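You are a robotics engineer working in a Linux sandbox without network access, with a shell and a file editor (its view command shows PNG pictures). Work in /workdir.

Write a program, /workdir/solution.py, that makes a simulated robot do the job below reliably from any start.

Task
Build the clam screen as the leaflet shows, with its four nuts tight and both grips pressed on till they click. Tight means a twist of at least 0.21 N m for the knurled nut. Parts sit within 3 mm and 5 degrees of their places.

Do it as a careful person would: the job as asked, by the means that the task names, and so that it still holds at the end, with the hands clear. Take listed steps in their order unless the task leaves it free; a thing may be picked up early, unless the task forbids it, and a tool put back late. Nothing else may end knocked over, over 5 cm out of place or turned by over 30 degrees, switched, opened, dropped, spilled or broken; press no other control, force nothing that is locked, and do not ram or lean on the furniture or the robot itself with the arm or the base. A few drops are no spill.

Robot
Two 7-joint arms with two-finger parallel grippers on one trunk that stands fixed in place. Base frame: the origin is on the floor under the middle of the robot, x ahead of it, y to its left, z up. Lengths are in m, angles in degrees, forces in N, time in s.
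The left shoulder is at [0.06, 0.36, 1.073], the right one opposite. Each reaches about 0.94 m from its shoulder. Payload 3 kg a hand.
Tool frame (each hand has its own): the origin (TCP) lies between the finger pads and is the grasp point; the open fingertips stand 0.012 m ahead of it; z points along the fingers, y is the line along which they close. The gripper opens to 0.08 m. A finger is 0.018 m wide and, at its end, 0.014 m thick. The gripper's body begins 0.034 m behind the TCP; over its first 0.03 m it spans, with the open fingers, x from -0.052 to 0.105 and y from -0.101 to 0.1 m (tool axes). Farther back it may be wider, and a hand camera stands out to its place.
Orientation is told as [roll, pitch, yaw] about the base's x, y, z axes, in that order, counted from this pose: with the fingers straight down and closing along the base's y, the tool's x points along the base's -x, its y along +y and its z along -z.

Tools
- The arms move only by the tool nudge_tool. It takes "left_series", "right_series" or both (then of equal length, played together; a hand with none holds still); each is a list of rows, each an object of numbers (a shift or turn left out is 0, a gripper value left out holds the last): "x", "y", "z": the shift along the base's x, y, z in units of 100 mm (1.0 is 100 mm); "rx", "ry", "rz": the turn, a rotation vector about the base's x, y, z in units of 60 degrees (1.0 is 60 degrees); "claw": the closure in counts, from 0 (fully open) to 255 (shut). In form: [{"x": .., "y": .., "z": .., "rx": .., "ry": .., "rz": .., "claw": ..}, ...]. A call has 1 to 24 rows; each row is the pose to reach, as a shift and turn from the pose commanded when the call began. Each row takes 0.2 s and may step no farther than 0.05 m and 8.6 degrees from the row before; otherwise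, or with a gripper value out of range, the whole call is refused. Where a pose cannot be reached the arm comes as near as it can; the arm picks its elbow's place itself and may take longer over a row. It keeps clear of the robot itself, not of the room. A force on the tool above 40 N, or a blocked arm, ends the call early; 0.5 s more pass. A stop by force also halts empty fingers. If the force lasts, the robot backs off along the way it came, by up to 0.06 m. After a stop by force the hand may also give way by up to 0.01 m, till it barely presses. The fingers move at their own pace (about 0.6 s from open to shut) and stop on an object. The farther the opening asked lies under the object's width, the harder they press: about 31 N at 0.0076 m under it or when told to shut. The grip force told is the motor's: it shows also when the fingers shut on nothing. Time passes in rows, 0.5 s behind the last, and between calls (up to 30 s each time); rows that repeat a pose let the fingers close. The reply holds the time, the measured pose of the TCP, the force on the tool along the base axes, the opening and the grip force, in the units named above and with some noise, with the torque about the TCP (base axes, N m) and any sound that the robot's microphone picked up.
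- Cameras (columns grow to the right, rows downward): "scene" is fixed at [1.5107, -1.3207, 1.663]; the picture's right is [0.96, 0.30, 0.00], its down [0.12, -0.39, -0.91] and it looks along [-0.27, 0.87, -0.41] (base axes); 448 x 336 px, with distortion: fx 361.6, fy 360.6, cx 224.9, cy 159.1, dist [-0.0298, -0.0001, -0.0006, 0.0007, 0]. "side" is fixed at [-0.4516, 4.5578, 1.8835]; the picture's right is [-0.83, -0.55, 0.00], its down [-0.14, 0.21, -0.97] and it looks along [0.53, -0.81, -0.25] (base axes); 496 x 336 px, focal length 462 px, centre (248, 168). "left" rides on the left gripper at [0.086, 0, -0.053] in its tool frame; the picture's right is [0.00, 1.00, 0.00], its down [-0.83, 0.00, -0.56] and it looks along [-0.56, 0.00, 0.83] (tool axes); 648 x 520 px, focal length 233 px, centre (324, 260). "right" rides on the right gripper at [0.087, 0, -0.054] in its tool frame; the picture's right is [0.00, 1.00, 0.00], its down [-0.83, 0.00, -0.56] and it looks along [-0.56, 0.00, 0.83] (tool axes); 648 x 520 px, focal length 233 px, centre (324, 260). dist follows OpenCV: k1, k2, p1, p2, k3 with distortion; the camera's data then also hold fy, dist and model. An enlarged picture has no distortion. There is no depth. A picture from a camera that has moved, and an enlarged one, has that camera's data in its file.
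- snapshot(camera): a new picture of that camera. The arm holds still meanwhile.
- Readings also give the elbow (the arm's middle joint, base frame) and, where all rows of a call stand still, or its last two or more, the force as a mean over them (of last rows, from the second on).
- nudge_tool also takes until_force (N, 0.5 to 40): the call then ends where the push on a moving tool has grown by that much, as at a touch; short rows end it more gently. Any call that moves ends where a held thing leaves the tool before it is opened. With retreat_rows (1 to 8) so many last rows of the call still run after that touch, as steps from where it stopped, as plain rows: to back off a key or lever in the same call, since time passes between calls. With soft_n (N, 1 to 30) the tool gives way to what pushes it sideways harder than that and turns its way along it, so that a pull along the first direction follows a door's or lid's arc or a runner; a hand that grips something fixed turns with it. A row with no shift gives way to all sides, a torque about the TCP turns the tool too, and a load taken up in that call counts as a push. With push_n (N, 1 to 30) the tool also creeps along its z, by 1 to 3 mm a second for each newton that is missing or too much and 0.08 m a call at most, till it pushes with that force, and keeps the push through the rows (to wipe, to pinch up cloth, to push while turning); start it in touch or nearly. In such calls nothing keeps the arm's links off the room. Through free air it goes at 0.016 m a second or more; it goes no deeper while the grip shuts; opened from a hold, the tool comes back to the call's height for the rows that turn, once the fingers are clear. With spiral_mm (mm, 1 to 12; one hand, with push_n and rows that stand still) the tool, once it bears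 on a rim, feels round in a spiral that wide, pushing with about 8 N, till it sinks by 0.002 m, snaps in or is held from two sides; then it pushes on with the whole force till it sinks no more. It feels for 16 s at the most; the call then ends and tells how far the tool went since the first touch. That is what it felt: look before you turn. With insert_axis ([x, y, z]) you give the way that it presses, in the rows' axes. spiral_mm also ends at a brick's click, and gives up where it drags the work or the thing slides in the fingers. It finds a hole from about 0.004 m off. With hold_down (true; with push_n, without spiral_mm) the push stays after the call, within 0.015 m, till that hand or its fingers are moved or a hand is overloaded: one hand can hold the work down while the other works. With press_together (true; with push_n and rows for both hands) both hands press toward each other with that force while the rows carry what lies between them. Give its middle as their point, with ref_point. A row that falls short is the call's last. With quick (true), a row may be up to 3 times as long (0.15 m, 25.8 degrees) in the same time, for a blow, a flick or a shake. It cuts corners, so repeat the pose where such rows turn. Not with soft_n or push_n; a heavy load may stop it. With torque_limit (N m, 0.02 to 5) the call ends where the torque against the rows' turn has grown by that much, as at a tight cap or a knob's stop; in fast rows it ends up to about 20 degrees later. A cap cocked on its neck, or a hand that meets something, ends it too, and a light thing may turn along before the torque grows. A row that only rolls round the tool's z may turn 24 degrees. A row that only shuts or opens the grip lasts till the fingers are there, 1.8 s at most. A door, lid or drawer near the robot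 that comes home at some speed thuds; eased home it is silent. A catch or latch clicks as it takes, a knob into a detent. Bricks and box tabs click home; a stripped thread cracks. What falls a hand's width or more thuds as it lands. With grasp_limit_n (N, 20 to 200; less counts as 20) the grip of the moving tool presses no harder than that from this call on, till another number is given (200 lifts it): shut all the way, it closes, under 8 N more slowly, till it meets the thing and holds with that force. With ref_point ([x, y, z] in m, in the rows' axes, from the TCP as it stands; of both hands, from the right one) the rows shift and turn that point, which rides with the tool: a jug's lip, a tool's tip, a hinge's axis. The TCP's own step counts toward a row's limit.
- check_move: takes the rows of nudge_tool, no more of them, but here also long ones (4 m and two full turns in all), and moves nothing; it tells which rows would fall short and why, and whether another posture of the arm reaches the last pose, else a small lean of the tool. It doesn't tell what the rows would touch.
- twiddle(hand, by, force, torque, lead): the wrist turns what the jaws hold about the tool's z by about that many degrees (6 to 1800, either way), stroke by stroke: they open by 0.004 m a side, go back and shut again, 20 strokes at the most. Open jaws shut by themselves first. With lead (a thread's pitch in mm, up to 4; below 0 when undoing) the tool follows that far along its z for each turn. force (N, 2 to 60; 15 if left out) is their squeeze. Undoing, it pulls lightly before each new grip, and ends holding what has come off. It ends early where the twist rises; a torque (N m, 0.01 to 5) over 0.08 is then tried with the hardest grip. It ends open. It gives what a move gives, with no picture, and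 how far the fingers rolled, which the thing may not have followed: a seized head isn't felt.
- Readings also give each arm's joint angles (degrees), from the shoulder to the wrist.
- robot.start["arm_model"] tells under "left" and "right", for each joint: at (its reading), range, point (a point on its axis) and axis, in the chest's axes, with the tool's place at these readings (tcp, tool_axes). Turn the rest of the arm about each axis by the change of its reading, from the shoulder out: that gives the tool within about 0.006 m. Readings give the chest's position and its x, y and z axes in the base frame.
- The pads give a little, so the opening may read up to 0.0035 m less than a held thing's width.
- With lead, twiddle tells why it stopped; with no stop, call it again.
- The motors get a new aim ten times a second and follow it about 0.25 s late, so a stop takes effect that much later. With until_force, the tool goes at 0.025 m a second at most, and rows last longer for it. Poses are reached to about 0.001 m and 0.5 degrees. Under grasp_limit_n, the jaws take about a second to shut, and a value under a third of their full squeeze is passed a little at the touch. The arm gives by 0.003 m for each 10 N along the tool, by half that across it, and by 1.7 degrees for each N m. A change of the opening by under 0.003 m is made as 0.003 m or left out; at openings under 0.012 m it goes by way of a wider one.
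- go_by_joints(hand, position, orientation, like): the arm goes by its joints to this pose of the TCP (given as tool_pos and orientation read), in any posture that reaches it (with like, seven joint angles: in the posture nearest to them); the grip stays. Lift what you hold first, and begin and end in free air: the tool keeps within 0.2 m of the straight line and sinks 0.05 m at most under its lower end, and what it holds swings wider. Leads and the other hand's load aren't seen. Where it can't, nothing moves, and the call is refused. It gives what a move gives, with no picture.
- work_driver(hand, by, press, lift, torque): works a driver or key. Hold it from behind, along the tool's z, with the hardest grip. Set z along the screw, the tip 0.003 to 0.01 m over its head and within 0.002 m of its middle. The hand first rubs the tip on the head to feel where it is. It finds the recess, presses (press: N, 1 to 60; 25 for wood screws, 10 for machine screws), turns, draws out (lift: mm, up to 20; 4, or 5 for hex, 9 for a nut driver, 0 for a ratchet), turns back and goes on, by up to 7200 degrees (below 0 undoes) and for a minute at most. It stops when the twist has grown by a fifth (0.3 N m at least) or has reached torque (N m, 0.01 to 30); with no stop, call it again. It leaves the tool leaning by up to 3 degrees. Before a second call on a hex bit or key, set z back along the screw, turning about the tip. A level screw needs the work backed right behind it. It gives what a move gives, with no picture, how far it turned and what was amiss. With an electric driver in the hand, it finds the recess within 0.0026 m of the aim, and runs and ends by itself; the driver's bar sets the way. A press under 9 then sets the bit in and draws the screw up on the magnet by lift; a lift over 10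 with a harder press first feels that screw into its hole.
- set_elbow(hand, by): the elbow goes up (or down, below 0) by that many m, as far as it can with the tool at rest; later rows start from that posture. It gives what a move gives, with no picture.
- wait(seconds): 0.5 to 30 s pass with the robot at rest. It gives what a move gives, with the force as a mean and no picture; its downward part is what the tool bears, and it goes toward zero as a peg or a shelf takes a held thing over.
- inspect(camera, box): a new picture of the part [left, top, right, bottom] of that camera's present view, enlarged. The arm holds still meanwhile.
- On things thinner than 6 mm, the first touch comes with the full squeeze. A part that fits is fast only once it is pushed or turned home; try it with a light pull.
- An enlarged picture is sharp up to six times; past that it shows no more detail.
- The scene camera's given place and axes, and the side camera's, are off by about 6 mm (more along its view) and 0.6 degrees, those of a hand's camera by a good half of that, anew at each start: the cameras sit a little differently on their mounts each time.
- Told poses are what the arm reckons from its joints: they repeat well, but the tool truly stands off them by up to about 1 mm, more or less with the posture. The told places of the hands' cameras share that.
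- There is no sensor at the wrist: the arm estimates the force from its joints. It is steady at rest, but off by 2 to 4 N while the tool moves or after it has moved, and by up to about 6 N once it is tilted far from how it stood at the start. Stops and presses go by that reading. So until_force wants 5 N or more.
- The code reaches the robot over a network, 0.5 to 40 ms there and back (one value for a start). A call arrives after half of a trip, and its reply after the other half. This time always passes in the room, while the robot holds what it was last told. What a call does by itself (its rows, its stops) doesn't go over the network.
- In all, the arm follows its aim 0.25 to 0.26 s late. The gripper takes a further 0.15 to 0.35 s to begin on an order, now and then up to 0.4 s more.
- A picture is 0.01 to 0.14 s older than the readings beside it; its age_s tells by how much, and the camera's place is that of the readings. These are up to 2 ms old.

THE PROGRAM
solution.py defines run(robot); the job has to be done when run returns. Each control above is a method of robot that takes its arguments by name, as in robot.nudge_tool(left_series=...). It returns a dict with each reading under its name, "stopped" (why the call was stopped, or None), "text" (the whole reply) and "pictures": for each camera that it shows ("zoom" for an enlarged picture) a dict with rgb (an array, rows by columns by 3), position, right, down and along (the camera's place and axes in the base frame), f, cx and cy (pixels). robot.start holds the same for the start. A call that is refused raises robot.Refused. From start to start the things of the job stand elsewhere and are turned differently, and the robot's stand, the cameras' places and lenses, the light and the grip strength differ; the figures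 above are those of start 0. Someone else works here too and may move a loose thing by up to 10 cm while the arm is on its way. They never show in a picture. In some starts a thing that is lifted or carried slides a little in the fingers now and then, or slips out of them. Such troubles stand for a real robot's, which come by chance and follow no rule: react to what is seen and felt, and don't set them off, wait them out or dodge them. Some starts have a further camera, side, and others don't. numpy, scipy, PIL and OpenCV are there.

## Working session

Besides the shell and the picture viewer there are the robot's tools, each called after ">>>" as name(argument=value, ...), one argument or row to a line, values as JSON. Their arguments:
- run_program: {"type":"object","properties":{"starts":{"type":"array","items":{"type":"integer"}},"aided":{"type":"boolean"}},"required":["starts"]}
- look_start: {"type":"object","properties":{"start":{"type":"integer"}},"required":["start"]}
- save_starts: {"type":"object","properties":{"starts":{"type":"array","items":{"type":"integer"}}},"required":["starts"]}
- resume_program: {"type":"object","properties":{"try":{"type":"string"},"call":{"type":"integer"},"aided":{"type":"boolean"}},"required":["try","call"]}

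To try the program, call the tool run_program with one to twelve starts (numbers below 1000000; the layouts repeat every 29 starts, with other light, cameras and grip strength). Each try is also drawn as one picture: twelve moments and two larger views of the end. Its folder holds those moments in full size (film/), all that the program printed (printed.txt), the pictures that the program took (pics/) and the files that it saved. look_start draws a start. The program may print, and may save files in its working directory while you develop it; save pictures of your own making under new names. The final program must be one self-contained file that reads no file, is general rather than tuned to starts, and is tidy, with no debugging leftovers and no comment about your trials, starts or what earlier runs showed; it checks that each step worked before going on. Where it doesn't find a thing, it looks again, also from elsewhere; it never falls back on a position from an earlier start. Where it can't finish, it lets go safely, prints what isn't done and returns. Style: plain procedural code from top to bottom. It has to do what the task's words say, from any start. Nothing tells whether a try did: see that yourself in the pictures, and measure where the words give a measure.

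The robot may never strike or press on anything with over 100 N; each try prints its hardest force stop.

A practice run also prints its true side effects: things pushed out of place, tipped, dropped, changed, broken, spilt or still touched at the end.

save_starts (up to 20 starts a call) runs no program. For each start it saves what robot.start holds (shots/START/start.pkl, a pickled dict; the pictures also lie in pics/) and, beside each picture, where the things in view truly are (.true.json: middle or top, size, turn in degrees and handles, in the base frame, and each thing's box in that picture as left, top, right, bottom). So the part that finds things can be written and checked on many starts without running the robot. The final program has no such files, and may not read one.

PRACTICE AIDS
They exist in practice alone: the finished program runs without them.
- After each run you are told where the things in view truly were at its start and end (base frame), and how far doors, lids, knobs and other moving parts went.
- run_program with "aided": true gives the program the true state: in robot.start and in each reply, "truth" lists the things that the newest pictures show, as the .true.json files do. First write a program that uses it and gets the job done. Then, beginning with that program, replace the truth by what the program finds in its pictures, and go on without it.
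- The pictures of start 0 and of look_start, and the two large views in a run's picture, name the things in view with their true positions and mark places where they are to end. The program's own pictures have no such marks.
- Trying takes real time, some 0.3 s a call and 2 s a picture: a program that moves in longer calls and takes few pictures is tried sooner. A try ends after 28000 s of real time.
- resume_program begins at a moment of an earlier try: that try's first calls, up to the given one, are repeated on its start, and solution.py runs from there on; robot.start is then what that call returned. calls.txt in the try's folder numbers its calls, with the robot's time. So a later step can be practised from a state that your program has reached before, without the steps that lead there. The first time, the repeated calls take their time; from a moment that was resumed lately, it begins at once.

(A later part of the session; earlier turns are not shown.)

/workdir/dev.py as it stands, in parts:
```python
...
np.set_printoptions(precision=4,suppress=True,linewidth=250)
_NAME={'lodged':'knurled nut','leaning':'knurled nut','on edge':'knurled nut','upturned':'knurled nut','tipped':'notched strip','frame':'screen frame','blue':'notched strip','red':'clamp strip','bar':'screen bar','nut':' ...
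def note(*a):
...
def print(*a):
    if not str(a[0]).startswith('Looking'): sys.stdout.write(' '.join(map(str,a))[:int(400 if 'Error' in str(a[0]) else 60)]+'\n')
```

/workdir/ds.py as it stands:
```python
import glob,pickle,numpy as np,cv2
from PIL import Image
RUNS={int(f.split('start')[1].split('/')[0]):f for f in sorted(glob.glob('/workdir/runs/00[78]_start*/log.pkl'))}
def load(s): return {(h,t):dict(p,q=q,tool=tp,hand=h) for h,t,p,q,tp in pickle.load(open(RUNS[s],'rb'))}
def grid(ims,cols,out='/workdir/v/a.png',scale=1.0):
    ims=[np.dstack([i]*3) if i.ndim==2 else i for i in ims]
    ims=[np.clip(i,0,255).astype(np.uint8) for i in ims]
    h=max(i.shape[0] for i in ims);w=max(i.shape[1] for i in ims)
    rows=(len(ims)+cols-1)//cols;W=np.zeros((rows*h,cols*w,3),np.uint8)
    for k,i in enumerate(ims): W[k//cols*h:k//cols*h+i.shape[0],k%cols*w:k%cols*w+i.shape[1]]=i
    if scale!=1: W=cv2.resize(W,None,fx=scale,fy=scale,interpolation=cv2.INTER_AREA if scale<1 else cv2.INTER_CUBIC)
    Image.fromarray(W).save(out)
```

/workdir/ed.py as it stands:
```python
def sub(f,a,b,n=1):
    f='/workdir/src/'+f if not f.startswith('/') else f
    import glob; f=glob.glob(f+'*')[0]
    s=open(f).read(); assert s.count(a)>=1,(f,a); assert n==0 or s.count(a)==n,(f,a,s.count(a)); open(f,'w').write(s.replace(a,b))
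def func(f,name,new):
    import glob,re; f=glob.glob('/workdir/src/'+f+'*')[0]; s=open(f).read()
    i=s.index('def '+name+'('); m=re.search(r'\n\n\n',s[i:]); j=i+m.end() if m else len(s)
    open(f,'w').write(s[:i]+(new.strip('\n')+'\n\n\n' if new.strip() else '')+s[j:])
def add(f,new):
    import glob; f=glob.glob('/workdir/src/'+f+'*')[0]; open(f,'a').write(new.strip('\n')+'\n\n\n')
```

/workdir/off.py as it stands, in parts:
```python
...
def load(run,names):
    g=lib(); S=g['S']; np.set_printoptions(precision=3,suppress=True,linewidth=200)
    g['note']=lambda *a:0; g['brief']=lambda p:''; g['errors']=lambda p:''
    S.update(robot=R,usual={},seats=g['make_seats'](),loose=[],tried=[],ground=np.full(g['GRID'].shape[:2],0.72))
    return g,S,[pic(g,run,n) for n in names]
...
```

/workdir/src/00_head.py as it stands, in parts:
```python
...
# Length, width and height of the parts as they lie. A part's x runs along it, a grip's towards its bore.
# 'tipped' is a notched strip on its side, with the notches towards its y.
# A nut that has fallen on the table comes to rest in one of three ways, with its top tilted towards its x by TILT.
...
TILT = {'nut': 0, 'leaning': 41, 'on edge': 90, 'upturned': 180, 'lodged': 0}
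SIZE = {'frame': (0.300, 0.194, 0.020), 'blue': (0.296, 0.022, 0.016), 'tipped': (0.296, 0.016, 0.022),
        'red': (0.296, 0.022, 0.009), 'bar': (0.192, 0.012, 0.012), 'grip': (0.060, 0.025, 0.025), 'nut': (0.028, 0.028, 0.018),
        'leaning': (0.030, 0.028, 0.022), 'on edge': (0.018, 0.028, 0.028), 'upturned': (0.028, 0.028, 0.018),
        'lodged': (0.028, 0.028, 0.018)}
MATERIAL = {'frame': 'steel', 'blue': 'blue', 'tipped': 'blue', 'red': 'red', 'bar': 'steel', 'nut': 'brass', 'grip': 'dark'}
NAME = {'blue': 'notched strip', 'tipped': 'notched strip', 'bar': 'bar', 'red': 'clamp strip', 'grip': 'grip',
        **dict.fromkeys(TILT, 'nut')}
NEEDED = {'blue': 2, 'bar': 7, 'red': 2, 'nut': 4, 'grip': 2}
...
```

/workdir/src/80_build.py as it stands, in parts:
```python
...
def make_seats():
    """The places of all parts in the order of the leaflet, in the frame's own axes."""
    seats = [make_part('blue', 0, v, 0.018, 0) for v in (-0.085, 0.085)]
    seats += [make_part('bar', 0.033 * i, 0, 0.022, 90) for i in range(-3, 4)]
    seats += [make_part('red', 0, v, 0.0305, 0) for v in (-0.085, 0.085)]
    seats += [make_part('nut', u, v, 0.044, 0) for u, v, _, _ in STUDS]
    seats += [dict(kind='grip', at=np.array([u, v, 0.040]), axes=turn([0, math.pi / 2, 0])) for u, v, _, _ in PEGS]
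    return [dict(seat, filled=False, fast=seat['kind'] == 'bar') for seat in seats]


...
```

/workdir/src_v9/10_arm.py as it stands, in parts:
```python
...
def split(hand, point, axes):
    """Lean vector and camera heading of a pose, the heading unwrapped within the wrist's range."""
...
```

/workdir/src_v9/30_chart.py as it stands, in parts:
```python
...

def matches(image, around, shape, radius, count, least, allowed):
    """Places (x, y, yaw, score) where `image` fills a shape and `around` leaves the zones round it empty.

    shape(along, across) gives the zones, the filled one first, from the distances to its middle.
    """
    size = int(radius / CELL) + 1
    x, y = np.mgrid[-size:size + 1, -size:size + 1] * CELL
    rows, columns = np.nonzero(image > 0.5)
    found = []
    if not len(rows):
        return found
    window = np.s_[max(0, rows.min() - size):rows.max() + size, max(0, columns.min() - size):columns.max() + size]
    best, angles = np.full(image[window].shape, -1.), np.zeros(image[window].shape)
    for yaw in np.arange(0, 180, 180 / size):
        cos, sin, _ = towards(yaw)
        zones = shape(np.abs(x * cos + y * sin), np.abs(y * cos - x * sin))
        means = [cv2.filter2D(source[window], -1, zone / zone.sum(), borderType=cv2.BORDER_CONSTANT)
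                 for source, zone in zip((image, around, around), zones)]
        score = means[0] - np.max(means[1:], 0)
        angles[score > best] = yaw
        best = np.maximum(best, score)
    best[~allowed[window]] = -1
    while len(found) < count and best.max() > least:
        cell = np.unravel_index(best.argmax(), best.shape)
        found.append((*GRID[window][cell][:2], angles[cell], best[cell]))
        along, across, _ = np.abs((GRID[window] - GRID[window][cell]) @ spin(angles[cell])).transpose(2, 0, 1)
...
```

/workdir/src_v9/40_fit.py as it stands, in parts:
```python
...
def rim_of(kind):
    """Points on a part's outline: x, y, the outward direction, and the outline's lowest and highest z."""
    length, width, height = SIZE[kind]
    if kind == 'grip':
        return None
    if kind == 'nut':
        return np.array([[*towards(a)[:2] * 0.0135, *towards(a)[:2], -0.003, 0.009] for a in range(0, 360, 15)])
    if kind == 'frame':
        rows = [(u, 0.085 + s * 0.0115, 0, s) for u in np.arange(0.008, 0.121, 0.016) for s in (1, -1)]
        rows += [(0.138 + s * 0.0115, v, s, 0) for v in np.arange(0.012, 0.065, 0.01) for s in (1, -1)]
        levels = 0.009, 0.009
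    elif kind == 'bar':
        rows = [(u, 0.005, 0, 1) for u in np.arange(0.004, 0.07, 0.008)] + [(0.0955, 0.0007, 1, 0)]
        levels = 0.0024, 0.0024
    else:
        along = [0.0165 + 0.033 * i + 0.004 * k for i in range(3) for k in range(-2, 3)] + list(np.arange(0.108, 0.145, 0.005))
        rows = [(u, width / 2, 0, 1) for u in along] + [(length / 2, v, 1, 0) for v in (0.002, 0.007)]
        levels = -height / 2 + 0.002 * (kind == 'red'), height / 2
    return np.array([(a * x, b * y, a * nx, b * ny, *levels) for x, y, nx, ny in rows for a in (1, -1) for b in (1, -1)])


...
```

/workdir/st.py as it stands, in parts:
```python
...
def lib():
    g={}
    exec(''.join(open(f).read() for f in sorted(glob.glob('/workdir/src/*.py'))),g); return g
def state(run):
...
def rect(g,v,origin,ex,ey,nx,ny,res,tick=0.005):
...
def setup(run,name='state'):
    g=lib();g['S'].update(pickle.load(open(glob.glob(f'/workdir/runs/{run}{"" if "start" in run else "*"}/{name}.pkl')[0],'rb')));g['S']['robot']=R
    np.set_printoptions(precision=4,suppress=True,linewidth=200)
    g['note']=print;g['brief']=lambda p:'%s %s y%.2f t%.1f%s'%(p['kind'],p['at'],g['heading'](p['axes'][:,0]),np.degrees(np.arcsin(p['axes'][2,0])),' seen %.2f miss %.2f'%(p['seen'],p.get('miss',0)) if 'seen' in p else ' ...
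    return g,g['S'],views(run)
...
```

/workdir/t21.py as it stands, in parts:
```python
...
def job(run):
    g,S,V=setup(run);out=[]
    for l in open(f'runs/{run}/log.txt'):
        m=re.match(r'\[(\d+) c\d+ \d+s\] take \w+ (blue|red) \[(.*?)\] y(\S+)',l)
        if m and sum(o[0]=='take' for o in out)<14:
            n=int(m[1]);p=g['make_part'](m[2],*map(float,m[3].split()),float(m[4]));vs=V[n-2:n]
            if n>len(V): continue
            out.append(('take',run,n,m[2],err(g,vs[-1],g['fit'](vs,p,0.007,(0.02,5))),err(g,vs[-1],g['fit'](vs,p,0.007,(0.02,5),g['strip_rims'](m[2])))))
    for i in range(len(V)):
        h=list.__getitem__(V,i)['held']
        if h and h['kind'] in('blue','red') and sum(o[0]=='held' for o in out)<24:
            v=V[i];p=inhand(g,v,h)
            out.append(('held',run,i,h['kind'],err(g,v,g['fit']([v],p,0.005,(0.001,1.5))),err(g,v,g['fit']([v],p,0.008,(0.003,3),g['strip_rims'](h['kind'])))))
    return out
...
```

View /workdir/v/a.png

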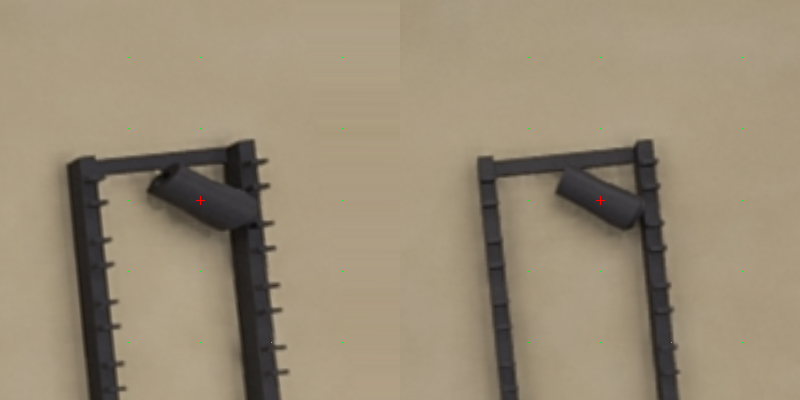

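```bash
cd /workdir && cat > t62.py <<'E'
import glob,re,os
for f in sorted(glob.glob('runs/0[2-4]*/log.txt')):
    L=open(f).read().splitlines()
    if any('RESTORED' in l or 'FORCED' in l for l in L): continue
    for i,l in enumerate(L):
        if '!! nudge_tool stopped' in l and 'held thing left' in l:
            tk=[x for x in L[:i] if '] take ' in x]
            gp=[x for x in L[:i] if '] gripped ' in x]
            if not tk or not gp: continue
            kind=tk[-1].split('] take ')[1].split(' [')[0]
            t0=int(re.search(r' (\d+)s\]',gp[-1]).group(1)); t1=int(re.search(r' (\d+)s\]',l).group(1))
            pos=re.search(r'gripped . \[([^]]*)\]',gp[-1]).group(1).split()
            row=re.search(r'row (\d+)',l).group(1)
            wh=[x for x in L[i:i+3] if 'TROUBLE' in x]
            wh=wh[0].split('measured one ')[-1][:22] if wh else ''
            th=sum(x.count('thud') for x in L[i-1:i+4])
            nx=[x for x in L[i:] if '] take ' in x][:1]
            n=re.search(r'-> ([a-z ]*) \[([^]]*)\]',nx[0]) if nx else None
            print(f.split('/')[1],kind,'%.2f %.2f'%(float(pos[0]),float(pos[1])),'dt',t1-t0,'row',row,wh,'thud',th,'->',(n.group(1),' '.join('%.2f'%float(x) for x in n.group(2).split()[:2])) if n else None)
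E
python3 t62.py
```

```text
022_start0 left blue 0.84 0.16 dt 1 row 6 move < lift < fill < b thud 0 -> ('blue', '0.79 0.16')
022_start6 left grip 0.57 0.07 dt 4 row 8 travel < set_down < sh thud 0 -> ('grip', '0.60 0.14')
022_start8 left nut 0.55 0.15 dt 32 row 8 travel < set_down < fr thud 0 -> ('nut', '0.59 -0.26')
025_start19 right nut 0.57 -0.03 dt 4 row 8 travel < carry < set_d thud 0 -> ('nut', '0.57 -0.12')
025_start22 left grip 0.68 0.42 dt 2 row 6 move < lift < fill < b thud 0 -> ('grip', '0.69 0.43')
025_start22 left grip 0.68 0.42 dt 2 row 6 move < lift < fill < b thud 0 -> ('grip', '0.69 0.43')
025_start28 left nut 0.61 0.17 dt 3 row 4 travel < hover < put_i thud 0 -> ('nut', '0.66 0.12')
025_start28 right nut 0.66 0.12 dt 1 row 6 move < lift < fill < b thud 0 -> ('nut', '0.66 0.13')
025_start7 right nut 0.74 -0.54 dt 3 row 4 travel < hover < put_i thud 0 -> ('nut', '0.75 -0.54')
025_start7 right nut 0.75 -0.55 dt 3 row 6 travel < hover < put_i thud 1 -> ('nut', '0.83 -0.64')
028_start131 left nut 0.65 0.05 dt 5 row 10 travel < carry < set_d thud 0 -> ('upturned', '0.61 0.17')
028_start131 left red 0.90 0.49 dt 3 row 4 travel < hover < put_i thud 0 -> ('nut', '0.53 0.19')
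028_start19 left blue 0.78 0.13 dt 3 row 4 travel < hover < put_i thud 0 -> ('blue', '0.73 0.13')
028_start19 left red 0.69 0.34 dt 3 row 4 travel < hover < put_i thud 0 -> ('red', '0.73 0.18')
028_start25 right nut 0.66 -0.55 dt 2 row 6 move < lift < fill < b thud 0 -> ('nut', '0.66 -0.55')
028_start482 left nut 0.58 0.04 dt 2 row 3 travel < carry < set_d thud 0 -> ('nut', '0.58 0.04')
028_start482 left nut 0.58 0.04 dt 2 row 6 move < lift < shift_pa thud 0 -> ('nut', '0.64 0.02')
031_start188 right nut 0.61 -0.48 dt 4 row 5 travel < hover < put_i thud 0 -> ('nut', '0.68 0.46')
031_start234 left red 0.70 0.26 dt 3 row 4 travel < hover < put_i thud 0 -> ('red', '0.75 0.26')
031_start234 left nut 0.56 0.21 dt 3 row 5 travel < hover < put_i thud 0 -> ('upturned', '0.61 0.20')
031_start32 right nut 0.62 -0.28 dt 2 row 6 move < lift < shift_pa thud 0 -> ('nut', '0.63 -0.26')
031_start32 left red 0.74 0.26 dt 2 row 6 move < lift < fill < b thud 0 -> ('red', '0.79 0.26')
031_start32 left nut 0.60 0.16 dt 4 row 5 travel < hover < put_i thud 0 -> ('upturned', '0.63 0.09')
034_start157 left nut 0.60 -0.14 dt 3 row 6 move < lift < shift_pa thud 0 -> ('nut', '0.63 -0.13')
034_start157 left red 0.59 0.46 dt 2 row 6 move < lift < fill < b thud 0 -> ('red', '0.75 0.19')
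036_start11 left blue 0.58 0.13 dt 28 row 16  thud 0 -> ('grip', '0.68 -0.31')
036_start604 left red 0.73 0.37 dt 2 row 6 move < lift < lift < f thud 0 -> ('nut', '0.53 -0.47')
036_start604 left nut 0.57 0.18 dt 2 row 3 travel < hover < put_i thud 0 -> ('nut', '0.56 0.12')
036_start605 left blue 0.84 0.20 dt 5 row 10 travel < hover < put_i thud 0 -> ('blue', '0.72 0.17')
037_start609 right nut 0.61 -0.26 dt 3 row 4 travel < hover < put_i thud 0 -> ('upturned', '0.63 -0.20')
037_start637 right nut 0.60 -0.51 dt 2 row 6 move < lift < fill < b thud 0 -> ('nut', '0.60 -0.51')
038_start643 right grip 0.59 0.06 dt 2 row 6 move < lift < shift_pa thud 0 -> ('grip', '0.59 0.07')
038_start643 left nut 0.71 0.53 dt 4 row 9 travel < hover < put_i thud 0 -> ('nut', '0.68 0.42')
038_start645 left nut 0.58 0.13 dt 4 row 9 travel < hover < put_i thud 0 -> ('nut', '0.75 -0.54')
038_start648 left red 0.80 0.41 dt 1 row 5 move < lift < fill < b thud 0 -> ('nut', '0.65 -0.22')
039_start653 left nut 0.65 0.05 dt 7 row 20 travel < carry < set_d thud 0 -> ('nut', '0.60 -0.01')
039_start653 right nut 0.55 -0.24 dt 1 row 6 move < lift thud 0 -> ('nut', '0.53 0.19')
039_start655 right nut 0.58 -0.58 dt 3 row 4 travel thud 0 -> ('nut', '0.59 -0.31')
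047_start662 left red 0.82 0.17 dt 4 row 4 travel < hover < put_i thud 0 -> ('nut', '0.64 -0.56')
047_start663 right grip 0.73 -0.56 dt 4 row 13 travel < hover < put_i thud 1 -> None
047_start667 left blue 0.84 0.16 dt 4 row 6 travel < hover < put_i thud 0 -> ('blue', '0.76 0.16')
047_start667 right nut 0.61 -0.27 dt 2 row 3 travel < hover < put_i thud 4 -> None
047_start670 right nut 0.63 -0.20 dt 2 row 6 move < lift < shift_pa thud 0 -> ('nut', '0.63 -0.20')
047_start670 left nut 0.62 0.30 dt 3 row 5 travel < hover < put_i thud 2 -> ('nut', '0.66 -0.65')
```

```bash
cd /workdir && cat > t63.py <<'E'
from st import *
g,S,V=setup('047_start662')
ims=[]
for i in (91,101,102,103):
    v=V[i]; print(i,v['hand'],v['tool'][0],[(t['name'],np.round(t['centre'],3),t['yaw'],t['tilt']) for t in v['truth'] if 'clamp' in t['name'] or 'rack' in t['name']])
    ims.append(cv2.resize(v['rgb'],None,fx=.8,fy=.8,interpolation=cv2.INTER_AREA))
cv2.imwrite('v/a.png',np.vstack([np.hstack(ims[:2]),np.hstack(ims[2:])])[...,::-1])
E
python3 t63.py; cat e7.py
```

```text
91 left [0.6379 0.1542 0.8569] [('clamp strip', array([0.768, 0.164, 0.736]), 4.0, 0), ('clamp strip', array([ 0.734, -0.073,  0.76 ]), 102.0, 0)]
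101 left [0.6371 0.1687 0.8644] [('clamp strip', array([0.768, 0.176, 0.743]), 2.0, 90), ('clamp strip', array([ 0.734, -0.073,  0.76 ]), 102.0, 0)]
102 left [0.6978 0.2436 0.8364] [('clamp strip', array([0.768, 0.176, 0.743]), 2.0, 90), ('clamp strip', array([ 0.734, -0.073,  0.76 ]), 102.0, 0)]
103 left [0.7003 0.1737 0.8371] [('clamp strip', array([0.768, 0.176, 0.743]), 2.0, 90), ('clamp strip', array([ 0.734, -0.073,  0.76 ]), 102.0, 0)]
_lift=lift; _N={}; _R=[]
def lift(hand):
    _lift(hand)
    if not _R: _R.append(np.random.default_rng(int(abs(S['frame']['at'][1])*1e6)))
    r=_R[0]; k=S['hold'][hand]['kind']
    if k in ('blue','bar','red') or k=='grip' and len(built('nut'))==4:
        n=_N[k]=_N.get(k,0)+1
        if k+'*' not in _N: _N[k+'*']={'blue':[r.integers(1,3)],'bar':[r.integers(1,8)],'red':[r.integers(1,3)],'grip':[1,3]}[k]
        if n in _N[k+'*']:
            p,a=S['aim'][hand]; d=unit(at_height(S['frame']['at']-p,0))*r.uniform(0,0.13)
            q=at_height(p,p[2]+r.uniform(0.03,0.075))
            move(hand,q); note('!! DROP',k,np.linalg.norm(d).round(2))
            if np.linalg.norm(d)>0.04: advance(hand,q+d*0.6,step=0.03)
            advance(hand,q+d,width=0.06,step=0.015)
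            set_jaws(hand,0.06); set_jaws(hand,0)
            raise Trouble('dropped')
def screw_down(hand,seat):
    seat['fast']=True; move(hand,S['aim'][hand][0]+UP*0.04,step=0.02)
run=guarded(run)
```

View /workdir/v/a.png

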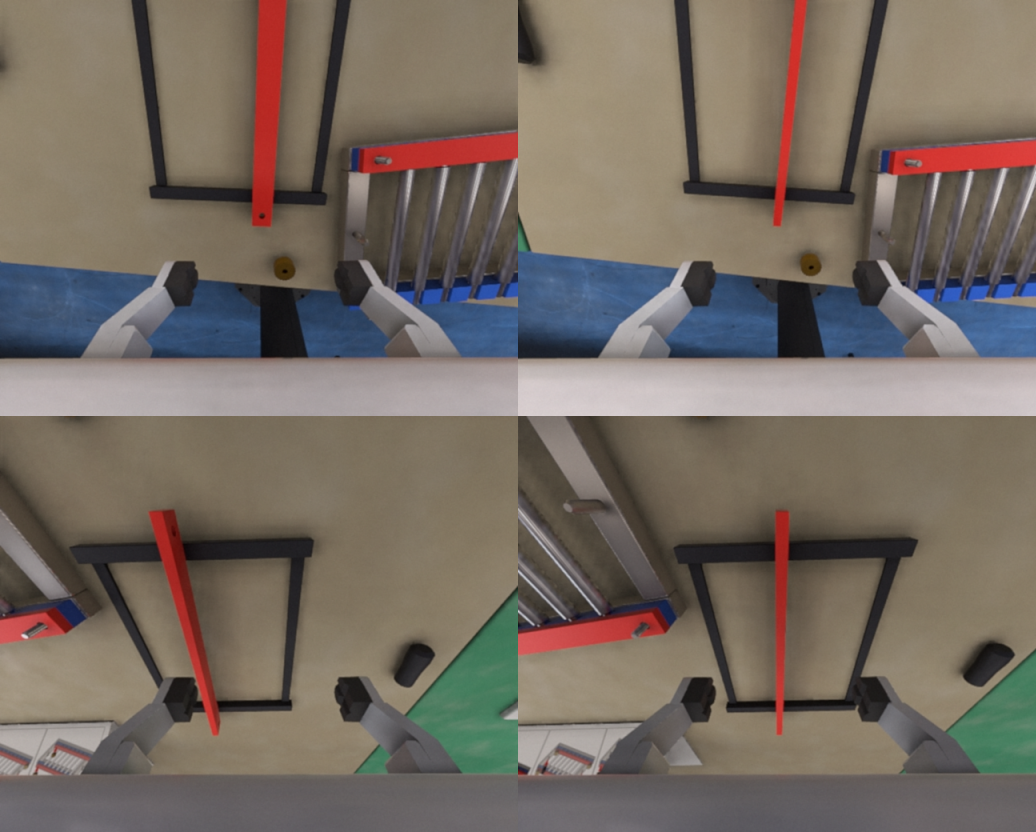

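```bash
cd /workdir && cat > t63.py <<'E'
from st import *
g,S,V=setup('047_start662')
ims=[]
for i in (94,95,96,97,115,116,125,126,138,139):
    v=V[i]; t=[t for t in v['truth'] if 'clamp' in t['name'] and t['tilt']>45]
    if not t: continue
    t=t[0]; c=np.array(t['centre']); print(i,v['hand'],v['eye'],c,t['yaw'])
    ims.append(rect(g,v,c,g['towards'](t['yaw']),g['towards'](t['yaw']+90),700,90,0.0005,0.5))
cv2.imwrite('v/a.png',np.vstack(ims)[...,::-1])
E
python3 t63.py
```

```text
94 right [0.6495 0.0296 1.1284] [0.768 0.176 0.743] 2.0
95 right [ 0.6496 -0.3118  1.129 ] [0.768 0.176 0.743] 2.0
96 left [ 0.651  -0.0278  1.1361] [0.768 0.176 0.743] 2.0
97 left [0.6502 0.3132 1.1367] [0.768 0.176 0.743] 2.0
115 left [0.5944 0.2281 0.8967] [0.768 0.17  0.743] 2.0
116 left [0.5968 0.1584 0.8963] [0.768 0.17  0.743] 2.0
125 left [0.8949 0.2418 0.9086] [0.768 0.163 0.743] 2.0
126 left [0.9089 0.1721 0.9091] [0.768 0.163 0.743] 2.0
138 left [0.911  0.2418 0.9094] [0.768 0.163 0.743] 2.0
139 left [0.924  0.1722 0.9094] [0.768 0.163 0.743] 2.0
```

View /workdir/v/a.png

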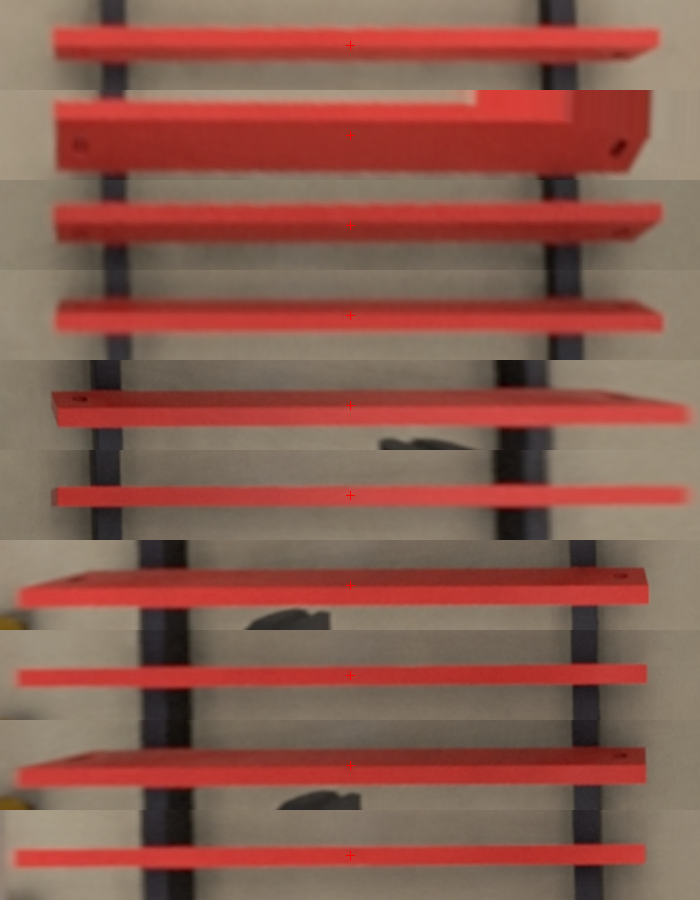

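```bash
cd /workdir && cp -r src src_v10 && python3 - <<'E'
from ed import *
sub('30','def matches(image, around, shape','def matches(image, taken, shape')
sub('30',"and `around` leaves the zones","and `taken` leaves the zones")
sub('30','zip((image, around, around), zones)','zip((image, taken, taken), zones)')
sub('00',"# 'tipped' is a notched strip on its side, with the notches towards its y.","# 'tipped' is a notched strip on its side, with the notches towards its y; 'edged' is a clamp strip on its edge.")
sub('00',"""        'red': (0.296, 0.022, 0.009), 'bar': (0.192, 0.012, 0.012), 'grip': (0.060, 0.025, 0.025), 'nut': (0.028, 0.028, 0.018),
        'leaning': (0.030, 0.028, 0.022), 'on edge': (0.018, 0.028, 0.028), 'upturned': (0.028, 0.028, 0.018),
        'lodged': (0.028, 0.028, 0.018)}
MATERIAL = {'frame': 'steel', 'blue': 'blue', 'tipped': 'blue', 'red': 'red', 'bar': 'steel', 'nut': 'brass', 'grip': 'dark'}
NAME = {'blue': 'notched strip', 'tipped': 'notched strip', 'bar': 'bar', 'red': 'clamp strip', 'grip': 'grip',
        **dict.fromkeys(TILT, 'nut')}""","""        'red': (0.296, 0.022, 0.009), 'edged': (0.296, 0.009, 0.022), 'bar': (0.192, 0.012, 0.012),
        'grip': (0.060, 0.025, 0.025), 'nut': (0.028, 0.028, 0.018), 'leaning': (0.030, 0.028, 0.022),
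        'on edge': (0.018, 0.028, 0.028), 'upturned': (0.028, 0.028, 0.018), 'lodged': (0.028, 0.028, 0.018)}
MATERIAL = {'frame': 'steel', 'blue': 'blue', 'tipped': 'blue', 'red': 'red', 'edged': 'red', 'bar': 'steel', 'nut': 'brass',
            'grip': 'dark'}
NAME = {'blue': 'notched strip', 'tipped': 'notched strip', 'red': 'clamp strip', 'edged': 'clamp strip', 'bar': 'bar',
        'grip': 'grip', **dict.fromkeys(TILT, 'nut')}""")
sub('40',"for v in (0.002, 0.007)]","for v in (0.002, width / 2 - 0.004)]")
E
sed -i "s/'tipped':'notched strip',/'tipped':'notched strip','edged':'clamp strip',/" dev.py
cat > t64.py <<'E'
from st import *
import re,sys
g=lib(); src=''.join(open(f).read() for f in sorted(glob.glob('/workdir/src/*.py')))
R0=[]
for run in ['047_start%d'%i for i in range(660,672)]:
    g,S,V=setup(run)
    h={}; exec(src.replace("+ 0.002 * (kind == 'red')",""),h); h['S'].update(S)
    for l in open(f'runs/{run}/log.txt'):
        m=re.match(r'\[(\d+) .*\] take (\w+) red \[([^]]*)\] y(\S+)',l)
        if not m: continue
        n=int(m.group(1)); vs=V[n-3:n]; p=g['make_part']('red',*map(float,m.group(3).split()),float(m.group(4)))
        t=min([t for t in vs[-1]['truth'] if t['name']=='clamp strip'],key=lambda t:np.linalg.norm(t['centre']-p['at']))
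        out=[]
        for G,k in ((g,'red'),(h,'red'),(h,'edged')):
            f=G['fit'](vs,dict(p,kind=k),0.007,(0.02,5)); out.append('%s %.2f %.2f'%(((np.array(t['centre'])-f['at'])*1000).round(1),f['seen'],f['miss']))
        print(run[-3:],t['tilt'],' | '.join(out))
E
python3 t64.py
```

```text
660 3 [0.3 0.4 0.7] 0.96 0.45 | [ 0.4  0.4 -0.1] 0.96 0.54 | [-1.1 -4.6 -5.3] 0.44 1.16
660 3 [ 0.5  0.8 -0.4] 0.96 0.51 | [ 0.5  0.7 -1.4] 0.97 0.55 | [-1.  -4.3 -6.9] 0.47 1.07
661 3 [ 0.1 -0.5  0.2] 0.96 0.41 | [ 0.1 -0.6 -0.8] 0.96 0.53 | [-2.8 -3.7  4. ] 0.32 2.69
661 0 [ 0.1 -0.1 -0.6] 0.92 0.57 | [ 0.1 -0.2 -1.5] 0.92 0.58 | [ 0.5  5.1 -6.3] 0.39 1.31
662 3 [0.2 1.5 0.9] 0.96 0.44 | [0.3 1.5 0. ] 0.95 0.53 | [-3.  -3.2  5.6] 0.43 2.71
662 0 [ 0.6  0.9 -0.2] 0.90 0.61 | [ 0.5  0.9 -1.2] 0.91 0.69 | [  2.3  -4.5 -11.3] 0.51 1.52
662 90 [-1.3  6.7  4.3] 0.46 1.09 | [-1.4  6.4  6.9] 0.39 1.39 | [-0.8  0.4 -1.9] 0.89 0.81
662 90 [-2.4  7.   4.3] 0.46 0.58 | [-2.4  7.1  2.5] 0.46 0.51 | [-1.4  0.8 -2. ] 0.89 0.98
662 90 [-1.6  6.4  7.6] 0.42 1.18 | [-1.5  6.5  6.1] 0.41 1.15 | [ 0.1  0.1 -2.3] 0.92 0.58
662 90 [0.2 7.  6.3] 0.50 0.84 | [-0.2  6.8  5.9] 0.46 1.06 | [ 0.2  0.5 -1.2] 0.91 0.64
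662 90 [-0.9  7.2  6. ] 0.45 1.16 | [-0.9  7.   7.5] 0.40 1.27 | [-0.4  1.1 -1.7] 0.88 0.87
663 0 [ 0.4 -1.5  0.3] 0.86 1.03 | [ 0.3 -1.6 -0.5] 0.85 1.26 | [-0.5  4.1 -5.6] 0.40 1.53
663 0 [-0.2 -0.3 -0.8] 1.00 0.12 | [-0.1 -0.3 -1.6] 1.00 0.31 | [ 0.1  4.5 -6.2] 0.50 0.70
664 0 [ 0.6 -0.6 -0.2] 0.90 0.64 | [ 0.7 -0.6 -1. ] 0.91 0.68 | [ 0.5  0.  -3.2] 0.31 2.15
664 0 [ 0.4 -0.7 -1. ] 0.90 0.92 | [ 0.4 -0.7 -2.3] 0.86 1.09 | [ 0.4  0.1 -3. ] 0.27 2.59
665 3 [-0.1  0.3  1. ] 0.93 0.51 | [0.  0.3 0.2] 0.92 0.58 | [-2.2 -2.3  5.2] 0.32 1.95
665 0 [-0.3  0.2 -0.2] 0.92 0.56 | [-0.3  0.2 -0.9] 0.92 0.60 | [-1.2 -4.8 -9.9] 0.48 1.58
666 3 [-0.4 -0.4  1.7] 0.94 0.64 | [-0.5 -0.4  0.7] 0.92 0.81 | [ 0.9 -0.1  1.8] 0.40 2.77
666 0 [-0.8  0.1 -0.1] 0.91 0.58 | [-0.8  0.1 -0.7] 0.90 0.63 | [-2.4 -4.7 -9.6] 0.45 2.12
667 0 [ 0.7 -0.3  0.1] 0.89 0.60 | [ 0.7 -0.3 -1.3] 0.90 0.63 | [ 0.7 -6.2 -6.4] 0.53 0.94
667 0 [-0.3  0.4 -0.3] 1.00 0.15 | [-0.4  0.4 -1. ] 1.00 0.30 | [ 1.6 -4.1 -6.9] 0.49 0.95
668 3 [0.  0.3 0.3] 0.96 0.48 | [-0.   0.2 -0.4] 0.94 0.58 | [ 0.7  5.7 -5.1] 0.47 1.02
668 0 [-0.1  0.1  0.2] 0.94 0.47 | [-0.1  0.1 -0.9] 0.93 0.52 | [-1.3  7.7 19.1] 0.39 1.03
669 0 [-0.2 -0.5 -0.8] 0.89 0.98 | [-0.2 -0.5 -1.6] 0.86 1.05 | [ 0.2 -6.4 -6.1] 0.39 1.25
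669 0 [-0.1 -0.2 -0.1] 0.94 0.56 | [-0.1 -0.2 -1. ] 0.93 0.60 | [ -0.6  -4.9 -10. ] 0.47 2.07
670 0 [-1.2 -0.2  1.3] 0.84 1.09 | [-1.3 -0.1  0.8] 0.84 1.08 | [-1.5 -5.4 -2.9] 0.29 1.81
670 0 [0.1 0.5 0.5] 0.91 0.68 | [ 0.1  0.5 -0.1] 0.91 0.75 | [-0.9 -3.7 -8.2] 0.37 1.97
671 0 [-0.1 -0.   0.5] 0.87 0.75 | [-0.4  0.  -0.3] 0.89 0.83 | [-1.  -5.5 -7.6] 0.52 1.10
671 6 [-0.1  0.8 -0.6] 0.96 0.33 | [-0.1  0.8 -2.1] 0.94 0.57 | [-5.1  7.3 31.4] 0.47 0.53
```

```bash
cd /workdir && ls -t v | tail -30 | tr '\n' ' '; ls runs | head -5; grep -l -i "inspect" e*.py p*.py; python3 - <<'E'
import json,glob
for t in json.load(open(glob.glob('shots/0/pics/*scene*.true.json')[0])) if isinstance(json.load(open(glob.glob('shots/0/pics/*scene*.true.json')[0])),list) else json.load(open(glob.glob('shots/0/pics/*scene*.true.json')[0])).get('things',[]):
    print(str(t)[:220])
E
ls runs/001*/pics runs/002*/pics | head -40
```

```text
a.png lodged_039_start657.pkl lodged_039_start653.pkl lodged_039_start655.pkl lodged_039_start652.pkl lodged_039_start651.pkl lodged_039_start639.pkl lodged_039_start650.pkl lodged_039_start635.pkl b.png mount27.pkl mount25.pkl mount22.pkl mount17.pkl mount16.pkl mount8.pkl mount6.pkl mount5.pkl mount3.pkl mount28.pkl mount21.pkl mount15.pkl mount9.pkl mount7.pkl mount4.pkl mount1.pkl mount0.pkl 003_start0
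004_start2
005_start2
006_start2
007_start0
{'name': 'screen frame', 'centre': [0.874, -0.042, 0.749], 'size': [0.3, 0.194, 0.059], 'yaw': 100.0, 'tilt': 0, 'foot_top_z': [0.72, 0.779], 'box': [148, 190, 205, 238]}
{'name': 'notched strip', 'centre': [0.786, 0.16, 0.74], 'size': [0.296, 0.022, 0.016], 'yaw': -1.0, 'tilt': 0, 'foot_top_z': [0.732, 0.748], 'box': [152, 184, 207, 198]}
{'name': 'clamp strip', 'centre': [0.787, 0.214, 0.736], 'size': [0.296, 0.022, 0.009], 'yaw': -1.0, 'tilt': 0, 'foot_top_z': [0.732, 0.741], 'box': [157, 180, 210, 192]}
{'name': 'notched strip', 'centre': [0.787, 0.268, 0.74], 'size': [0.296, 0.022, 0.016], 'yaw': -1.0, 'tilt': 0, 'foot_top_z': [0.732, 0.748], 'box': [162, 175, 214, 187]}
{'name': 'clamp strip', 'centre': [0.78, 0.438, 0.724], 'size': [0.296, 0.022, 0.009], 'yaw': -151.0, 'tilt': 0, 'foot_top_z': [0.72, 0.729], 'box': [172, 167, 222, 174]}
{'name': 'screen bar', 'centre': [0.65, -0.438, 0.738], 'size': [0.012, 0.012, 0.192], 'yaw': 19.0, 'tilt': 90, 'foot_top_z': [0.731, 0.745], 'box': [73, 242, 92, 276]}
{'name': 'screen bar', 'centre': [0.691, -0.424, 0.738], 'size': [0.012, 0.012, 0.192], 'yaw': 19.0, 'tilt': 90, 'foot_top_z': [0.731, 0.745], 'box': [85, 242, 102, 276]}
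{'name': 'screen bar', 'centre': [0.732, -0.411, 0.738], 'size': [0.012, 0.012, 0.192], 'yaw': 19.0, 'tilt': 90, 'foot_top_z': [0.731, 0.745], 'box': [97, 242, 113, 276]}
{'name': 'screen bar', 'centre': [0.773, -0.397, 0.738], 'size': [0.012, 0.012, 0.192], 'yaw': 19.0, 'tilt': 90, 'foot_top_z': [0.731, 0.745], 'box': [108, 242, 123, 276]}
{'name': 'screen bar', 'centre': [0.814, -0.383, 0.738], 'size': [0.012, 0.012, 0.192], 'yaw': 19.0, 'tilt': 90, 'foot_top_z': [0.731, 0.745], 'box': [120, 242, 133, 276]}
{'name': 'screen bar', 'centre': [0.854, -0.37, 0.738], 'size': [0.012, 0.012, 0.192], 'yaw': 19.0, 'tilt': 90, 'foot_top_z': [0.731, 0.745], 'box': [132, 242, 144, 276]}
{'name': 'screen bar', 'centre': [0.896, -0.356, 0.738], 'size': [0.012, 0.012, 0.192], 'yaw': -161.0, 'tilt': 90, 'foot_top_z': [0.731, 0.745], 'box': [145, 242, 155, 276]}
{'name': 'hand grip', 'centre': [0.683, 0.015, 0.732], 'size': [0.025, 0.025, 0.06], 'yaw': 91.0, 'tilt': 88, 'foot_top_z': [0.718, 0.745], 'box': [143, 197, 152, 207]}
{'name': 'hand grip', 'centre': [0.581, -0.054, 0.732], 'size': [0.025, 0.025, 0.06], 'yaw': 36.0, 'tilt': 88, 'foot_top_z': [0.716, 0.747], 'box': [118, 202, 125, 211]}
{'name': 'knurled nut', 'centre': [0.593, 0.175, 0.729], 'size': [0.028, 0.028, 0.018], 'yaw': -103.0, 'tilt': 0, 'foot_top_z': [0.72, 0.738]}
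{'name': 'knurled nut', 'centre': [0.621, 0.025, 0.729], 'size': [0.028, 0.028, 0.018], 'yaw': -101.0, 'tilt': 0, 'foot_top_z': [0.72, 0.738], 'box': [134, 197, 140, 203]}ls: cannot access 'runs/001*/pics': No such file or directory
ls: cannot access 'runs/002*/pics': No such file or directory
```

```bash
cd /workdir && cat > t65.py <<'E'
from st import *
g,S,V=setup('047_start662')
# leaflet: look for it in the survey pictures
ims=[cv2.resize(V[i]['rgb'],None,fx=.8,fy=.8,interpolation=cv2.INTER_AREA) for i in (0,1)]
cv2.imwrite('v/a.png',np.hstack(ims)[...,::-1])
E
python3 t65.py; ls pics | head -30; ls -tr v | head -40 | tr '\n' ' '; ls runs/003_start0/pics | head -30
```

```text
mount0.pkl mount1.pkl mount4.pkl mount7.pkl mount9.pkl mount15.pkl mount21.pkl mount28.pkl mount3.pkl mount5.pkl mount6.pkl mount8.pkl mount16.pkl mount17.pkl mount22.pkl mount25.pkl mount27.pkl b.png lodged_039_start635.pkl lodged_039_start650.pkl lodged_039_start639.pkl lodged_039_start651.pkl lodged_039_start652.pkl lodged_039_start655.pkl lodged_039_start653.pkl lodged_039_start657.pkl a.png 004_zoom.png
007_right.png
009_right.png
```

```bash
cd /workdir && python3 - <<'E'
import cv2,numpy as np
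ims=[cv2.imread('runs/003_start0/pics/'+n) for n in ('004_zoom.png','007_right.png')]
print([i.shape for i in ims])
cv2.imwrite('v/a.png',np.hstack([cv2.resize(i,(int(i.shape[1]*480/i.shape[0]),480),interpolation=cv2.INTER_AREA) for i in ims]))
E
```

```text
[(520, 648, 3), (520, 648, 3)]
```

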